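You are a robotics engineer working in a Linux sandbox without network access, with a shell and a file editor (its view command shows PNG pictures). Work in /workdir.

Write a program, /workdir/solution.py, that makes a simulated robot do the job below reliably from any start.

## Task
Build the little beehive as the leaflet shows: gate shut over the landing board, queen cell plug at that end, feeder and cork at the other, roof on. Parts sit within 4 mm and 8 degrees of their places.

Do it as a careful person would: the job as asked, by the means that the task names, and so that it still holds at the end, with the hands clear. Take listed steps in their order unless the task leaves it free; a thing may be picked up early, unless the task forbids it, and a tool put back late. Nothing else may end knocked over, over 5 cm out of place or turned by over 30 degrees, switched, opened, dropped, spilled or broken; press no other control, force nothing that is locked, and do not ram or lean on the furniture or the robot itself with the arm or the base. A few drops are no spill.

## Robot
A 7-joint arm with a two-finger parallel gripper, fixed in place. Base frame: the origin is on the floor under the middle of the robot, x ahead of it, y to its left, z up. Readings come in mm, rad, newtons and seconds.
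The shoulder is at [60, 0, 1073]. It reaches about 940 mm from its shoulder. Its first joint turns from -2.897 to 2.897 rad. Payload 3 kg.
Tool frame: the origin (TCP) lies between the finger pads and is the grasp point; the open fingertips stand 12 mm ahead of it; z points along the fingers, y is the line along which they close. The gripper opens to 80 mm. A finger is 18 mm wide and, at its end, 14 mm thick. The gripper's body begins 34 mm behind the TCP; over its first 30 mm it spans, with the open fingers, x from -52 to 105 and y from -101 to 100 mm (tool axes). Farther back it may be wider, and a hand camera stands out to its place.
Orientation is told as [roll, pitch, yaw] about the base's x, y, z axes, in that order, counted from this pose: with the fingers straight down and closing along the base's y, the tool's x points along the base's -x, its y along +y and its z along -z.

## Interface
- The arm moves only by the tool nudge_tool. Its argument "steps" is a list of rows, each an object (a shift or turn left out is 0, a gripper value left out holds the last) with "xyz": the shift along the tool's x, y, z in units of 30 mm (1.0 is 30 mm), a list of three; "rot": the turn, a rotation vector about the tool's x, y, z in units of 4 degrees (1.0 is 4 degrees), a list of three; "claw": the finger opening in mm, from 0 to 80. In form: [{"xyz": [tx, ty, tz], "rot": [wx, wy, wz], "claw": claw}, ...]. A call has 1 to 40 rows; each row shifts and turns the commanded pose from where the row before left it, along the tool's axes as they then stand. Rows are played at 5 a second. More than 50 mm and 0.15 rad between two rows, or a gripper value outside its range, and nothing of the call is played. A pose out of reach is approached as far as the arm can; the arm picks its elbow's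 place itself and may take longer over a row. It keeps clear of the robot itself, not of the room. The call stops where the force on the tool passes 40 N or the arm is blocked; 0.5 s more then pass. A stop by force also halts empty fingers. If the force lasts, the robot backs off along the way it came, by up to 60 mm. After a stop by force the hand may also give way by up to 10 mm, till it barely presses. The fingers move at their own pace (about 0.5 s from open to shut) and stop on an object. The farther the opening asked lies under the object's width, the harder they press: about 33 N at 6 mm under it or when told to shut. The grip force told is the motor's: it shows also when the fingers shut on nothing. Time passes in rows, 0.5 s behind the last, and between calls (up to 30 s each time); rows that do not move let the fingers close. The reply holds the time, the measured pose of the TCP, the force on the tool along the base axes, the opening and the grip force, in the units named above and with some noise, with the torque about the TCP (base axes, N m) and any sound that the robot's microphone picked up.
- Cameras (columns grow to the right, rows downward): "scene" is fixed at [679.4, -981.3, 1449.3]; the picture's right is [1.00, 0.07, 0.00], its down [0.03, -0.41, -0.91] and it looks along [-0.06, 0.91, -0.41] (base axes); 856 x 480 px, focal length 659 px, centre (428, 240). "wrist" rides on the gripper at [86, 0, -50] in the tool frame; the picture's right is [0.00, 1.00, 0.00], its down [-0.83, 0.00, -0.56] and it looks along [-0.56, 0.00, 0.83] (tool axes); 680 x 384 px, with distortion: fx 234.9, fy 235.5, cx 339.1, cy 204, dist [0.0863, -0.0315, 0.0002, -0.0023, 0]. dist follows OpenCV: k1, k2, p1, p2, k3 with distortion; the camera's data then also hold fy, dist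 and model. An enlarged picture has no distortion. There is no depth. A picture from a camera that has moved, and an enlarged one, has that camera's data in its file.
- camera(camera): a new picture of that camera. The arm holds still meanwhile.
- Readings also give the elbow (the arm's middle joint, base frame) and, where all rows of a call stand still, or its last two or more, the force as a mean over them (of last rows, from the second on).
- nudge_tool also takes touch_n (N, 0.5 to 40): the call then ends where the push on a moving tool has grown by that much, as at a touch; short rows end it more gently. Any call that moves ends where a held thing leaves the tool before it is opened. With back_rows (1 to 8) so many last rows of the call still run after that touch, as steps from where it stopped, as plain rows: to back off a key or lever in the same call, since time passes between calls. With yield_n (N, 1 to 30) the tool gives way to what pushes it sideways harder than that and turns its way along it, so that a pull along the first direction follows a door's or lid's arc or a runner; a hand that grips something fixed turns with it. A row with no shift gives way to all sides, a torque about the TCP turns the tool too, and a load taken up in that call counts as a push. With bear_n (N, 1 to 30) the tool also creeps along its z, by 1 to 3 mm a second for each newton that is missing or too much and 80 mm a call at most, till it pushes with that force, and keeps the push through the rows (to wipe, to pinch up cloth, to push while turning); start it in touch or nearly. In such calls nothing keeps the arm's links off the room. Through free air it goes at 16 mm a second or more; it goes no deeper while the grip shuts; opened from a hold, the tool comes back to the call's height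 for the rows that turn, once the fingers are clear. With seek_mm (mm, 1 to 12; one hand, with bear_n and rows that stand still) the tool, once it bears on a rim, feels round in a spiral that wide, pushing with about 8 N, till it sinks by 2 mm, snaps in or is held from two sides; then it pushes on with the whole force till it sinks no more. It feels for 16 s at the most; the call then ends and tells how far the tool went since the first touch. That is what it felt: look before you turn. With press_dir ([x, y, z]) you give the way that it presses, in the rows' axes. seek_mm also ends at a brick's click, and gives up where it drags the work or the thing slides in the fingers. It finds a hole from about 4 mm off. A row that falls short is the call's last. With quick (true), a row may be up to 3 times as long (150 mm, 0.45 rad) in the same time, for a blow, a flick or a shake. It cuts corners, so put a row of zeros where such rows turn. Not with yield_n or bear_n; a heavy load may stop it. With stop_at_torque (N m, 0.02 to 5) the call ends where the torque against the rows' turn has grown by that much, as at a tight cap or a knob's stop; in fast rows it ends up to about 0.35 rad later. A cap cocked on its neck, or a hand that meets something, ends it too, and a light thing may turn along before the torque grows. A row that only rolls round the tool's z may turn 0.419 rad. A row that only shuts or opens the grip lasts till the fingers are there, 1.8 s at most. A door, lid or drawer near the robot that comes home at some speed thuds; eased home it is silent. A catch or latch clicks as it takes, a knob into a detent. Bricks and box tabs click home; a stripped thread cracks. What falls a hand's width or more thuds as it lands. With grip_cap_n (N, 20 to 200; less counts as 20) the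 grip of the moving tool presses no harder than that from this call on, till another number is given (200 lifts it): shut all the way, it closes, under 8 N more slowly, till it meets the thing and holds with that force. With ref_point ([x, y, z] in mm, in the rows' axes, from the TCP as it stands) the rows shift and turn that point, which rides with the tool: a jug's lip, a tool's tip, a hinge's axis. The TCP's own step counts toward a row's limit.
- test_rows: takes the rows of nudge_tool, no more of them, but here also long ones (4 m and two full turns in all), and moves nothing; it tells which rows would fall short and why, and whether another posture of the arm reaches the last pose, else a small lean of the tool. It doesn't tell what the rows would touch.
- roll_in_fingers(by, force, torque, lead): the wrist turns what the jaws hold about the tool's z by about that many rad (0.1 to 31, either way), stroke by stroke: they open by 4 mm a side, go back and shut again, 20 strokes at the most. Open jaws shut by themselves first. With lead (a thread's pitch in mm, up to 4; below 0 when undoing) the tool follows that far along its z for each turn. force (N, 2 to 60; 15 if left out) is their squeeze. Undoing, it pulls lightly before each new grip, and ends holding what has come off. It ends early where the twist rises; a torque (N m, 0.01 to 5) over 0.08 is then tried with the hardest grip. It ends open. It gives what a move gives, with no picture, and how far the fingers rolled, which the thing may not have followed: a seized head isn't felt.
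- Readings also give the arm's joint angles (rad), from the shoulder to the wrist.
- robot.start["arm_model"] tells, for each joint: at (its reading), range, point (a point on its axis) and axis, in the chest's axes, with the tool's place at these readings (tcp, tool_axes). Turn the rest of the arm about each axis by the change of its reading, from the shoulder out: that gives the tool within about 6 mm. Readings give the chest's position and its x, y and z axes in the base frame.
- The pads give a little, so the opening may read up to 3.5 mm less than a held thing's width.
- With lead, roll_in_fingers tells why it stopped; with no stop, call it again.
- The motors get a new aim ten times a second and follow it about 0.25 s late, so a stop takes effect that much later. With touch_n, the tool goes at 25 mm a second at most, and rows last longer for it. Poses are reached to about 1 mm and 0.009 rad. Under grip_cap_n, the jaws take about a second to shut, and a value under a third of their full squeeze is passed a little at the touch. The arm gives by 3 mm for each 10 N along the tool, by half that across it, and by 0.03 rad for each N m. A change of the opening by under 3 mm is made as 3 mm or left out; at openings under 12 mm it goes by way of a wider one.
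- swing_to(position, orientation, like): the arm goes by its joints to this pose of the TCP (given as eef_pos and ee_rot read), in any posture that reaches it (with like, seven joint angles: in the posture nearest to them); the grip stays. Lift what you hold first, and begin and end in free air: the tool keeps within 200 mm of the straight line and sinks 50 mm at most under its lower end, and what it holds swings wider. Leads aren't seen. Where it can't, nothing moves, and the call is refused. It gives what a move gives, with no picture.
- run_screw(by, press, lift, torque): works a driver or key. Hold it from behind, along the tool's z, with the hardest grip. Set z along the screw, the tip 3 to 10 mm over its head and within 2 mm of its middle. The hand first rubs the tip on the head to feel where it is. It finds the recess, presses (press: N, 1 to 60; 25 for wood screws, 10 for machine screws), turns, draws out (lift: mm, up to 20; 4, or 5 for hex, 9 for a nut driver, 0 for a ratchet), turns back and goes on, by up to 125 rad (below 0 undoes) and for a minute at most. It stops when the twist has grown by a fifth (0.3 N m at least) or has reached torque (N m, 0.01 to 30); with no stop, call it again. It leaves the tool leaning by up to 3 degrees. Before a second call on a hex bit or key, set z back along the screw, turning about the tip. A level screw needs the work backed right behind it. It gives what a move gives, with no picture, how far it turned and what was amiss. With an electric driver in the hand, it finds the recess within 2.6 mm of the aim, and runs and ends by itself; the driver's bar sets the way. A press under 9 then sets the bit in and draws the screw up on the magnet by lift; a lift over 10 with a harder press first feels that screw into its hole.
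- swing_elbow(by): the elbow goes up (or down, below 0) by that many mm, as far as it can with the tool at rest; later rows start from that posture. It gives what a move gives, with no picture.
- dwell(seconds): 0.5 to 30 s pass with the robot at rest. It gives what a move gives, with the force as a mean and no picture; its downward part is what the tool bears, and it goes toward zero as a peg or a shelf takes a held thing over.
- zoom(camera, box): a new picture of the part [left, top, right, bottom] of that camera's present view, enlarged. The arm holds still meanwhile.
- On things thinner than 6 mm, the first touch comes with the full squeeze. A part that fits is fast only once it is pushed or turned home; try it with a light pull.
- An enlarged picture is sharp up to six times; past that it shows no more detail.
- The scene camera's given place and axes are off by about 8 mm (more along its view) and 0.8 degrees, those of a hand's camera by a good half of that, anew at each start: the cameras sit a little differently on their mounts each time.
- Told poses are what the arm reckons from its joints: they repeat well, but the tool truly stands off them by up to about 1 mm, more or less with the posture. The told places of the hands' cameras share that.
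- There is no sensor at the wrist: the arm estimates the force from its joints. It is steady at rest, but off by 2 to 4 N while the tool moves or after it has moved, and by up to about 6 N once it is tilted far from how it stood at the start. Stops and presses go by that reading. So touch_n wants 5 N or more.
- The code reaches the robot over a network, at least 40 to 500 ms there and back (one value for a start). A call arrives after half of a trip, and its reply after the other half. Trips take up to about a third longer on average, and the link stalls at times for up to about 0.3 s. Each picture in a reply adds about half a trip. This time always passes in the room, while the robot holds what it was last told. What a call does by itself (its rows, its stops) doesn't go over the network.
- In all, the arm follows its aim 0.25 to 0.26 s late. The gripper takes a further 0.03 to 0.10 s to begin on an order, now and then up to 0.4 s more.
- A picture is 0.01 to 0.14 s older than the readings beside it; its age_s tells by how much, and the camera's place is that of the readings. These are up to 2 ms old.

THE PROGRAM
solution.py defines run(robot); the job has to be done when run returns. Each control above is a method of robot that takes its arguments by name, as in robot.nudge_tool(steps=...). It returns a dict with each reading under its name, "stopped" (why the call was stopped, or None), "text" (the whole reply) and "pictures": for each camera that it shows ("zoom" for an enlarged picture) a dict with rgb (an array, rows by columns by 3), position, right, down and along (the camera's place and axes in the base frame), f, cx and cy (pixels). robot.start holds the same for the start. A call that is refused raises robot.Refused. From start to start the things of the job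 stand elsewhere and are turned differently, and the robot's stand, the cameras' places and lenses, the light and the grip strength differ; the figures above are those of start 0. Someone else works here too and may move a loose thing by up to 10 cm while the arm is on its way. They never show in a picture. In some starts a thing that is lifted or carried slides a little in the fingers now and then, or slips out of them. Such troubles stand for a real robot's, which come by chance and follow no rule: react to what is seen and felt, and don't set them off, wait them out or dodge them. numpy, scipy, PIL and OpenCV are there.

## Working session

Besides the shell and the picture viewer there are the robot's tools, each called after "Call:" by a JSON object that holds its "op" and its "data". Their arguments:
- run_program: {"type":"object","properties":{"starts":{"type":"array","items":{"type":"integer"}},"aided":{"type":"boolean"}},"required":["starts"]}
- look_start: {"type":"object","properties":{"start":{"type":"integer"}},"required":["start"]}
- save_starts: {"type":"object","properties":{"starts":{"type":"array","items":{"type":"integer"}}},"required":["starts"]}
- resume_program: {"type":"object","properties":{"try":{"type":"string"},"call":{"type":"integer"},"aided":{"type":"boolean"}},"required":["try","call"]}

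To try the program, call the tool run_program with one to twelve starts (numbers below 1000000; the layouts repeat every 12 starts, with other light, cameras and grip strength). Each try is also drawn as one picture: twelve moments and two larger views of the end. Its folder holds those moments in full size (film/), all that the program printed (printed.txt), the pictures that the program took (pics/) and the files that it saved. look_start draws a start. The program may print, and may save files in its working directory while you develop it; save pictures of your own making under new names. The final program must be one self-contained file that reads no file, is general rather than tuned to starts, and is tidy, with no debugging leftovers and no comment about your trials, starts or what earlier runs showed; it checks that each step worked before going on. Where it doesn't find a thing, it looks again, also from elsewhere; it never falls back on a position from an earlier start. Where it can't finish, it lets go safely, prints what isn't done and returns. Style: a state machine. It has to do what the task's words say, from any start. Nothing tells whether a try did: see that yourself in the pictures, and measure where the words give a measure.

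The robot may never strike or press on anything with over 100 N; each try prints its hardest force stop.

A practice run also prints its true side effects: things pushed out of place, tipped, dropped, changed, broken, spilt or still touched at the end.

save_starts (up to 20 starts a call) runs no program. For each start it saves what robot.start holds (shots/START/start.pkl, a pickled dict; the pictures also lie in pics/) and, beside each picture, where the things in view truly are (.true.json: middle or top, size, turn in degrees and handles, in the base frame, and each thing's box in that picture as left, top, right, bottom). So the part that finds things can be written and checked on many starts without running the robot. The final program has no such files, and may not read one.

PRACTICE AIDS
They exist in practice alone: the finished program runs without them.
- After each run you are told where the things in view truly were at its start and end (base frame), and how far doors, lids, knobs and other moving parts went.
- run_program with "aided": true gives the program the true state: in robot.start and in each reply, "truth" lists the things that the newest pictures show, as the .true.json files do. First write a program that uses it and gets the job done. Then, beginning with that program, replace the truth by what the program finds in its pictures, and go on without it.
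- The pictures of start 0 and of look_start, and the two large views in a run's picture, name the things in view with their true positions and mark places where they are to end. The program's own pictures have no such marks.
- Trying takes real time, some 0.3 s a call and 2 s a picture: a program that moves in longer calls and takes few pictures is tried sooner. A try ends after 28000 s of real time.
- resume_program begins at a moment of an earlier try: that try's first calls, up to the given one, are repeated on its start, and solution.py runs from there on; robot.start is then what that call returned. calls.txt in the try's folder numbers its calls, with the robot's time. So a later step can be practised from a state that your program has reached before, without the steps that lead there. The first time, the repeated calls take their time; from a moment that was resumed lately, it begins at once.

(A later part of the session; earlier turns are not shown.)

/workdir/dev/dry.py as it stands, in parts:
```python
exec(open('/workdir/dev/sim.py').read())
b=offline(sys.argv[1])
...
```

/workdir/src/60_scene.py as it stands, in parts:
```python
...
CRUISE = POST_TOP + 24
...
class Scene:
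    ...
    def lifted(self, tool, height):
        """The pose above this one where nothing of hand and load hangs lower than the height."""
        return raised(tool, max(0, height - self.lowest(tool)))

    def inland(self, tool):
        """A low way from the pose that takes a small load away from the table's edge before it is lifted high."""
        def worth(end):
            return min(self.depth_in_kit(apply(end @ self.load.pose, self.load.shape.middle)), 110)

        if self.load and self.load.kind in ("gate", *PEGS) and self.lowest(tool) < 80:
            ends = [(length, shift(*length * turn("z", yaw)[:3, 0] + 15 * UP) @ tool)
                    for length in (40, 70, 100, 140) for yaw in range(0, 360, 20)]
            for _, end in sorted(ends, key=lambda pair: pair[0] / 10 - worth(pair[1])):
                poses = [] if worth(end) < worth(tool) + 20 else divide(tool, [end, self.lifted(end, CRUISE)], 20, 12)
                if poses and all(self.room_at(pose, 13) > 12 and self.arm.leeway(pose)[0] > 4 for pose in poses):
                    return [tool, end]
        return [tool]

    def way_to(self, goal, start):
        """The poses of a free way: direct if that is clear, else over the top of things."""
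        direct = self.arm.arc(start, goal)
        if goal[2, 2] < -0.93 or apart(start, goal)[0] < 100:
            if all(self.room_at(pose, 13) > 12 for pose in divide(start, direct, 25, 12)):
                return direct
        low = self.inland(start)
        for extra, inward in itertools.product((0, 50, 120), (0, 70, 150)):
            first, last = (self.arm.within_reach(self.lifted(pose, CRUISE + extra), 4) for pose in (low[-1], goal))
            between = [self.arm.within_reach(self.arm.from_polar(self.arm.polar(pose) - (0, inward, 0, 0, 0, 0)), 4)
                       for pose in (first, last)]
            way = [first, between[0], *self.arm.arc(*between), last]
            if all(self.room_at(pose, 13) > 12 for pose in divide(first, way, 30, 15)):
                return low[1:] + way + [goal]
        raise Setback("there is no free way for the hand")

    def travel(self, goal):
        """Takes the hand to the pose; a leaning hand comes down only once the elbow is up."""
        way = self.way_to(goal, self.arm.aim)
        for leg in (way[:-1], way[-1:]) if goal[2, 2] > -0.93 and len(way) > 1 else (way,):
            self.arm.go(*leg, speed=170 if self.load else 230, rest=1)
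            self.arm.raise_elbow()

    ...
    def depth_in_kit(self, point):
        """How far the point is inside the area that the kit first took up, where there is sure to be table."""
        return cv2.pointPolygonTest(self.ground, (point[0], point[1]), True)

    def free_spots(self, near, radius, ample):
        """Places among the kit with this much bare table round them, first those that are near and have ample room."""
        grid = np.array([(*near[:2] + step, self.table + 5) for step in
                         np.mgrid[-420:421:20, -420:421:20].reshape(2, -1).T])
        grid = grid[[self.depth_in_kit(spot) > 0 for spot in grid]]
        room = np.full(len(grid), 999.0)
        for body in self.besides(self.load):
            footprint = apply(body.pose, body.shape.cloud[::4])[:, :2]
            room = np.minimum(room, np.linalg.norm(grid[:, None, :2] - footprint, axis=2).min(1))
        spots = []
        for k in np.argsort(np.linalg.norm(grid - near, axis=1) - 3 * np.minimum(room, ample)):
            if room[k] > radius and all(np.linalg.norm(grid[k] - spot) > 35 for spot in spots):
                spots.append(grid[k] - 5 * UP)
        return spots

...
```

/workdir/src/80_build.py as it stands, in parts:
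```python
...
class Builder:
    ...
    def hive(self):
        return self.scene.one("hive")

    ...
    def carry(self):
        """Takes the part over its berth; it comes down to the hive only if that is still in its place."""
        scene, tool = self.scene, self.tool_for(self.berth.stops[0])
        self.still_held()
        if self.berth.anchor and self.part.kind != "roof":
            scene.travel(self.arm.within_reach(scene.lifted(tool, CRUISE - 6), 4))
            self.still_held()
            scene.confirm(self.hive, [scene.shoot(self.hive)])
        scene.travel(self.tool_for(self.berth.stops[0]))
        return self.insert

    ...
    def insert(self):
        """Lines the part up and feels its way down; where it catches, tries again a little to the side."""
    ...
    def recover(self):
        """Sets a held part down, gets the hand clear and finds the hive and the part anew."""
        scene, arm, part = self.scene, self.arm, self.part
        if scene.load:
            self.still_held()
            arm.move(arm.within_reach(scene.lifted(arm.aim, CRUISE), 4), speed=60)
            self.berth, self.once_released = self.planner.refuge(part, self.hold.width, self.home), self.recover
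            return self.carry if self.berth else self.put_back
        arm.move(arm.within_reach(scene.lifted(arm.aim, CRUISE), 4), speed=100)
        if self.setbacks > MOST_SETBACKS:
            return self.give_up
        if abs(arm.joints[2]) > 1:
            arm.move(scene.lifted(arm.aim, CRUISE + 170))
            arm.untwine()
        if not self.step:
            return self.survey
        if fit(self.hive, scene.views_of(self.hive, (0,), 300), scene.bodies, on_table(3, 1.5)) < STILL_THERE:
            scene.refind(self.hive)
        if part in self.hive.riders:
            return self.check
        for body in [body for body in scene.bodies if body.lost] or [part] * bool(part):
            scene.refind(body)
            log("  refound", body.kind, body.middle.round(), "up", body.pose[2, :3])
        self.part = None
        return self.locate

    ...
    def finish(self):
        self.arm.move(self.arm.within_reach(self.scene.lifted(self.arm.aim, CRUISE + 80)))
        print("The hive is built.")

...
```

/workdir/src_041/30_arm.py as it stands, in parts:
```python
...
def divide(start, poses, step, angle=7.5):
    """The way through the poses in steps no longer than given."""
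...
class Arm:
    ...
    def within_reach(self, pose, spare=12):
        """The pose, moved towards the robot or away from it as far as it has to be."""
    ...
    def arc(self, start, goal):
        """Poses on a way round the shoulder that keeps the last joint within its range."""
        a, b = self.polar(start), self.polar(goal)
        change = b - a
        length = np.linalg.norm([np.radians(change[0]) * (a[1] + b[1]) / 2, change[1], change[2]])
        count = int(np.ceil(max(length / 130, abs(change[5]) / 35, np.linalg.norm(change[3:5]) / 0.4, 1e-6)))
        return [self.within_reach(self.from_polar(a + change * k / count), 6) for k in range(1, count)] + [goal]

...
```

```bash
cd /workdir; for n in 00 02 05 07 09 11; do echo "== $n"; grep -E "^(gate|queen|cork|   way)" /tmp/dry$n.txt | sed -E 's/cost.*//' | cut -c1-200; done
```

```text
== 00
gate 2.4s None hold 59 
   way 0.2s 34/35 34/88 34/140 43/175 69/173 89/174 105/175 113/156 113/98 113/40 113/40
gate 0.2s hive hold 17 
   way 0.1s 114/50 114/109 114/167 114/225 137/221 160/216 179/211 188/209 168/210 149/217 134/207 134/170
queen cell plug 8.0s None hold 98 
   way 0.1s 19/34 58/49 58/103 58/157 74/176 97/176 97/119 97/62 97/25
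queen cell plug 0.3s cover hold 16 
   way 0.0s 97/35 97/87 97/140 101/177 115/180 128/181 141/180 152/179 162/182 171/179 174/170
cork 2.7s cover hold 3 
   way 0.1s 18/57 67/62 99/68 121/89 121/141 137/176 156/176 154/176 146/176 132/176 115/176 115/173
== 02
gate 15.4s drag gate [-49.  51.   0.] [ 30.5 409.2 766.8   0.   -0.    0.3]
gate 14.9s drag gate [-39.  59.   0.] [ 38.4 400.4 766.8   0.   -0.    0.3]
gate 1.0s None hold 21 
   way 0.2s -19/34 -5/40 9/45 18/67 18/121 18/176 -29/175 -34/171 -18/163 -5/157 6/152 15/151 25/151 30/153 33/157 35/162 29/169 24/175 65/176 70/137 70/79 70/40
gate 0.2s hive hold 17 
   way 0.1s 70/50 110/65 110/120 110/176 69/176 70/171 93/165 113/160 132/159 146/162 160/171 198/176 163/170 163/170
queen cell plug 7.9s None hold 98 
   way 0.1s 2/34 48/27 64/25
queen cell plug 0.4s cover hold 12 
   way 0.1s 64/35 103/50 103/104 103/158 111/177 122/177 132/174 142/172 152/171 160/172 167/176 167/170
cork 2.2s cover hold 3 
   way 0.1s 18/56 66/64 115/71 115/123 115/176 123/176 131/176 130/176 129/176 117/175 109/173 109/173
== 05
gate 2.7s None hold 38 
   way 0.1s 88/34 116/49 116/103 116/157 127/175 144/175 161/175 177/175 194/175 211/175 197/176 197/119 197/62 197/25
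gate 0.2s hive hold 20 
   way 0.1s 197/35 197/92 197/149 197/206 210/220 184/213 150/209 109/210 66/217 35/207 35/170
queen cell plug 7.6s None hold 69 
   way 0.1s -7/34 35/46 50/85 50/139 53/176 62/176 72/176 83/176 91/157 91/100 91/43 91/25
queen cell plug 0.4s cover hold 12 
   way 0.0s 91/35 91/87 91/140 94/176 105/177 110/173 113/171 113/170 109/172 105/170 105/170
cork 2.8s cover hold 3 
   way 0.0s 18/57 47/71 77/86 99/100 121/115 136/129 151/144 157/159 164/173 164/173
== 07
gate 2.2s None hold 27 
   way 0.2s -30/34 -16/39 -1/45 7/67 7/121 7/175 36/176 64/176 82/176 101/176 105/176 110/176 105/176 97/176 91/156 91/98 91/40 91/40
gate 0.4s hive hold 21 
   way 0.0s 91/50 91/104 91/158 97/173 104/168 105/163 100/160 89/162 72/171 66/170
queen cell plug 0.8s drag plug [-11. -20.   0.] [ 12.5 503.3 772.7   0.   -0.   13.5]
queen cell plug 9.3s None hold 68 
   way 0.1s -26/34 -5/40 16/45 30/67 30/121 30/175 52/176 72/176 91/176 107/176 121/176 133/176 140/157 140/100 140/43 140/25
queen cell plug 0.4s cover hold 14 
   way 0.0s 140/35 140/87 140/140 140/176 138/175 136/167 134/159 132/156 131/158 130/163 130/174 131/175 132/174 132/170 132/170
cork 2.7s cover hold 3 
   way 0.1s 18/56 63/62 92/68 112/89 112/141 129/176 172/176 183/175 190/175 191/175 189/175 189/173
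== 09
gate 4.1s drag gate [16. -1.  0.] [-21.7 537.1 766.4   0.    0.  120.2]
gate 4.7s drag gate [-5. 41.  0.] [-20.8 546.8 768.3   0.2   0.1 119.7]
gate 1.5s None hold 52 
   way 0.1s 97/34 97/87 97/140 100/174 107/170 113/166 119/161 124/159 132/158 141/160 154/164 169/168 186/173 192/157 192/100 192/43 192/25
gate 0.5s hive hold 19 
   way 0.0s 192/35 192/87 192/140 193/176 177/174 158/173 140/171 123/171 109/171 98/171 90/170 84/169 78/168 71/167 62/167 48/169 31/176 31/169
queen cell plug 7.2s None hold 69 
   way 0.0s 48/35 81/30 115/25 115/25
queen cell plug 0.4s cover hold 12 
   way 0.0s 115/35 115/87 115/140 115/176 115/176 114/176 112/172 109/171 104/172 100/170 100/170
cork 2.5s cover hold 3 
   way 0.0s 18/57 47/71 76/86 97/100 119/115 133/129 147/144 153/158 160/173 160/173
== 11
gate 9.9s drag gate [ 36. -20.   0.] [ 29.5 591.4 767.    0.   -0.   75. ]
gate 1.7s None hold 27 
   way 0.1s 99/34 98/35 99/37 102/38 105/39 90/40 83/41
gate 0.3s hive hold 17 
   way 0.1s 83/51 111/66 111/121 111/176 100/175 93/173 106/168 118/162 127/160 134/166 156/176 209/176 209/170
queen cell plug 8.3s None hold 98 
   way 0.2s 19/34 70/46 87/85 87/139 88/176 91/176 70/176 23/176 7/138 7/81 7/25 7/25
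queen cell plug 0.3s cover hold 12 
   way 0.1s 7/35 57/42 106/50 106/104 106/157 130/176 148/171 150/159 152/153 152/155 151/159 150/168 148/173 145/173 141/175 140/170
cork 2.4s cover hold 3 
   way 0.1s 18/57 67/64 106/72 106/124 106/176 119/176 124/176 118/175 112/175 96/176 81/176 81/173
```

```bash
cd /workdir; python3 - <<'EOF'
import sys; sys.path.insert(0,'/workdir/dev'); from ed import sub
sub('60_','''            first, last = (self.arm.within_reach(self.lifted(pose, CRUISE + extra), 4) for pose in (low[-1], goal))
''','''            first, last = (self.cruising(pose, extra) for pose in (low[-1], goal))
''')
sub('60_','''            way = [first, between[0], *self.arm.arc(*between), last]
''','''            way = [first, between[0], *(self.cruising(pose, extra) for pose in self.arm.arc(*between)), last]
''')
sub('60_','''    def inland(self, tool):
''','''    def cruising(self, tool, extra=0):
        """The pose above this one from which hand and load pass over the hive."""
        return self.arm.within_reach(self.lifted(tool, CRUISE + extra), 4)

    def inland(self, tool):
''')
sub('60_','''divide(tool, [end, self.lifted(end, CRUISE)], 20, 12)''','''divide(tool, [end, self.cruising(end)], 20, 12)''')
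sub('60_','''        grid = grid[[self.depth_in_kit(spot) > 0 for spot in grid]]
''','''        depth = np.array([self.depth_in_kit(spot) for spot in grid])
        grid, depth = grid[depth > 0], np.minimum(depth[depth > 0], 50)
''')
sub('60_','''axis=1) - 3 * np.minimum(room, ample)):''','''axis=1) - 3 * np.minimum(room, ample) - 2 * depth):''')
sub('80_','''scene.travel(self.arm.within_reach(scene.lifted(tool, CRUISE - 6), 4))''','''scene.travel(scene.cruising(tool, -6))''')
s=open('src/80_build.py').read()
print(s.count('arm.within_reach(scene.lifted(arm.aim, CRUISE), 4)'))
s=s.replace('arm.within_reach(scene.lifted(arm.aim, CRUISE), 4)','scene.cruising(arm.aim)')
s=s.replace('self.arm.within_reach(self.scene.lifted(self.arm.aim, CRUISE + 80))','self.scene.cruising(self.arm.aim, 80)')
open('src/80_build.py','w').write(s)
EOF
sed -n 148,182p src/30_arm.py; ./mk "dict()"; ./dryall; echo; for n in 00 01 02 03 04 05 06 07 08 09 10 11; do echo "== $n"; grep -E "^(gate|queen|   way)" /tmp/dry$n.txt | sed -E 's/cost.*//; s/queen cell //' | awk '/way/{m=999;e="";for(i=3;i<=NF;i++){split($i,a,"/"); if(a[2]>100&&a[1]<m)m=a[1]}; printf " (start %s, high min %d, end %s)\n",$3,m,$NF; next}{printf "%s %s %s %s %s",$1,$2,$3,$4,$5; if($3=="drag")print ""}'; done
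```

```text
2
        axis = cross(-UP, local[:3, 2])
        lean = unit(axis) * np.radians(angle_between(-UP, local[:3, 2]))
        roll = heading((inv(twist(np.r_[0, 0, 0, lean])) @ local @ DOWN)[:3, 0])
        return np.array([bearing, np.hypot(*offset[:2]), pose[2, 3], lean[0], lean[1], (roll + 135) % 360 - 135])

    def from_polar(self, values):
        bearing, radius, height, lean_x, lean_y, roll = values
        return (shift(*self.shoulder[:2]) @ turn("z", bearing) @ shift(radius, 0, height)
                @ twist([0, 0, 0, lean_x, lean_y, 0]) @ turn("z", roll) @ DOWN)

    def within_reach(self, pose, spare=12):
        """The pose, moved towards the robot or away from it as far as it has to be."""
        values = self.polar(pose)
        while self.leeway(self.from_polar(values))[1] < 0 and values[1] < 700:
            values[1] += 10
        while self.leeway(self.from_polar(values))[0] < spare and values[1] > 300:
            values[1] -= 5
        return self.from_polar(values)

    def arc(self, start, goal):
        """Poses on a way round the shoulder that keeps the last joint within its range."""
        a, b = self.polar(start), self.polar(goal)
        change = b - a
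        length = np.linalg.norm([np.radians(change[0]) * (a[1] + b[1]) / 2, change[1], change[2]])
        count = int(np.ceil(max(length / 130, abs(change[5]) / 35, np.linalg.norm(change[3:5]) / 0.4, 1e-6)))
        return [self.within_reach(self.from_polar(a + change * k / count), 6) for k in range(1, count)] + [goal]

    def can_follow(self, poses):
        """Asks the robot whether it would reach the poses, one after the other."""
        try:
            reply = self.robot.test_rows(steps=rows_through(self.aim, poses[:MAX_ROWS]))
        except self.robot.Refused:
            return False
        return "would fall short" not in reply

2714 solution.py
00:15  roof | 01:15  roof | 02:17  roof | 03:14  roof | 04:16  roof | 05:17  roof | 06:15  roof | 07:17  roof | 08:16  roof | 09:19  roof | 10:17  roof | 11:18  roof | 
== 00
gate 2.6s None hold 59 (start 34/35, high min 34, end 113/40)
gate 0.2s hive hold 17 (start 114/50, high min 114, end 134/170)
plug 7.6s None hold 98 (start 19/34, high min 58, end 97/25)
plug 0.3s cover hold 16 (start 97/35, high min 97, end 174/170)
 (start 18/57, high min 115, end 115/173)
== 01
gate 2.5s None hold 38 (start 41/34, high min 999, end 4/25)
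gate 0.3s hive hold 15 (start 4/35, high min 4, end 86/170)
plug 8.2s None hold 99 (start 63/35, high min 999, end 88/25)
plug 0.3s cover hold 12 (start 88/35, high min 121, end 154/170)
 (start 18/57, high min 113, end 213/173)
== 02
gate 14.3s drag gate [-49.
gate 14.5s drag gate [-39.
gate 1.0s None hold 21 (start -19/34, high min 18, end 70/40)
gate 0.2s hive hold 17 (start 70/50, high min 110, end 163/170)
plug 7.8s None hold 98 (start 2/34, high min 999, end 64/25)
plug 0.4s cover hold 12 (start 64/35, high min 103, end 167/170)
 (start 18/56, high min 109, end 109/173)
== 03
gate 0.5s hive hold 19 (start 91/34, high min 65, end 83/170)
plug 9.3s None hold 98 (start 16/35, high min 16, end 145/25)
plug 0.5s cover hold 16 (start 145/35, high min 142, end 152/170)
 (start 18/57, high min 140, end 203/173)
== 04
gate 0.3s hive hold 2 (start 16/34, high min 16, end 34/170)
plug 6.4s drag plug [32.
plug 10.7s None hold 83 (start 89/34, high min 78, end 78/25)
plug 0.3s cover hold 16 (start 78/35, high min 103, end 103/169)
 (start 18/56, high min 100, end 163/173)
== 05
gate 2.6s None hold 38 (start 88/34, high min 116, end 197/25)
gate 0.2s hive hold 20 (start 197/35, high min 35, end 35/170)
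plug 7.5s None hold 69 (start -7/34, high min 50, end 91/25)
plug 0.4s cover hold 12 (start 91/35, high min 91, end 105/170)
 (start 18/57, high min 121, end 164/173)
== 06
gate 2.1s None hold 50 (start -36/34, high min -36, end 71/40)
gate 0.2s hive hold 20 (start 71/50, high min 41, end 41/170)
plug 8.0s None hold 68 (start 10/34, high min 50, end 92/25)
plug 0.3s cover hold 16 (start 92/35, high min 92, end 110/170)
 (start 18/56, high min 115, end 169/173)
== 07
gate 2.3s None hold 27 (start -30/34, high min 7, end 91/40)
gate 0.3s hive hold 21 (start 91/50, high min 66, end 66/170)
plug 0.8s drag plug [-11.
plug 8.3s None hold 68 (start -26/34, high min 30, end 140/25)
plug 0.4s cover hold 14 (start 140/35, high min 130, end 132/170)
 (start 18/56, high min 112, end 189/173)
== 08
gate 2.5s None hold 26 (start 52/34, high min 999, end 56/25)
gate 0.4s hive hold 15 (start 56/35, high min 96, end 156/170)
plug 7.4s None hold 69 (start 56/34, high min 999, end 47/25)
plug 0.3s cover hold 12 (start 47/35, high min 47, end 159/170)
 (start 18/57, high min 115, end 161/173)
== 09
gate 3.8s drag gate [16.
gate 4.6s drag gate [-5.
gate 1.4s None hold 52 (start 97/34, high min 97, end 192/25)
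gate 0.5s hive hold 19 (start 192/35, high min 31, end 31/169)
plug 6.9s None hold 69 (start 48/35, high min 93, end 93/25)
plug 0.3s cover hold 14 (start 93/35, high min 93, end 100/170)
 (start 18/57, high min 119, end 160/173)
== 10
gate 1.7s None hold 26 (start -29/34, high min -2, end 87/40)
gate 0.3s hive hold 20 (start 87/50, high min 50, end 50/169)
plug 9.9s None hold 99 (start 1/34, high min 30, end 167/25)
plug 0.2s cover hold 16 (start 167/35, high min 120, end 120/170)
 (start 18/56, high min 112, end 179/173)
== 11
gate 9.4s drag gate [
gate 1.7s None hold 27 (start 99/34, high min 999, end 83/41)
gate 0.2s hive hold 17 (start 83/51, high min 111, end 209/170)
plug 8.7s None hold 98 (start 19/34, high min 51, end 51/25)
plug 0.3s cover hold 12 (start 51/35, high min 113, end 140/170)
 (start 18/57, high min 81, end 81/173)
```

```bash
cd /workdir; ls; wc -l src/*
```

```text
__pycache__
dev
dryall
final_034.py
final_037.py
inj
lg
lgs
mk
mkfinal
pics
runs
shots
solution.py
src
src_023
src_024
src_029
src_031
src_032
src_033
src_034
src_037
src_038
src_040
src_041
start0
   228 src/10_geometry.py
   140 src/20_parts.py
   182 src/30_arm.py
   297 src/40_vision.py
   310 src/50_search.py
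   409 src/60_scene.py
   510 src/70_plan.py
   586 src/80_build.py
  2662 total
```

```bash
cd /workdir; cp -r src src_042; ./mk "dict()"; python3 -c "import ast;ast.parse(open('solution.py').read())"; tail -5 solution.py
```

```text
2714 solution.py
    MOST_SETBACKS=DEV.get('setbacks',MOST_SETBACKS)
    if DEV.get('steps'): del STEPS[DEV['steps']:]
    if DEV.get('ck'): b=restore(robot,DEV['ck']);b.survey=b.choose;b.run()
    else: Builder(robot).run()
DEV=dict()
```

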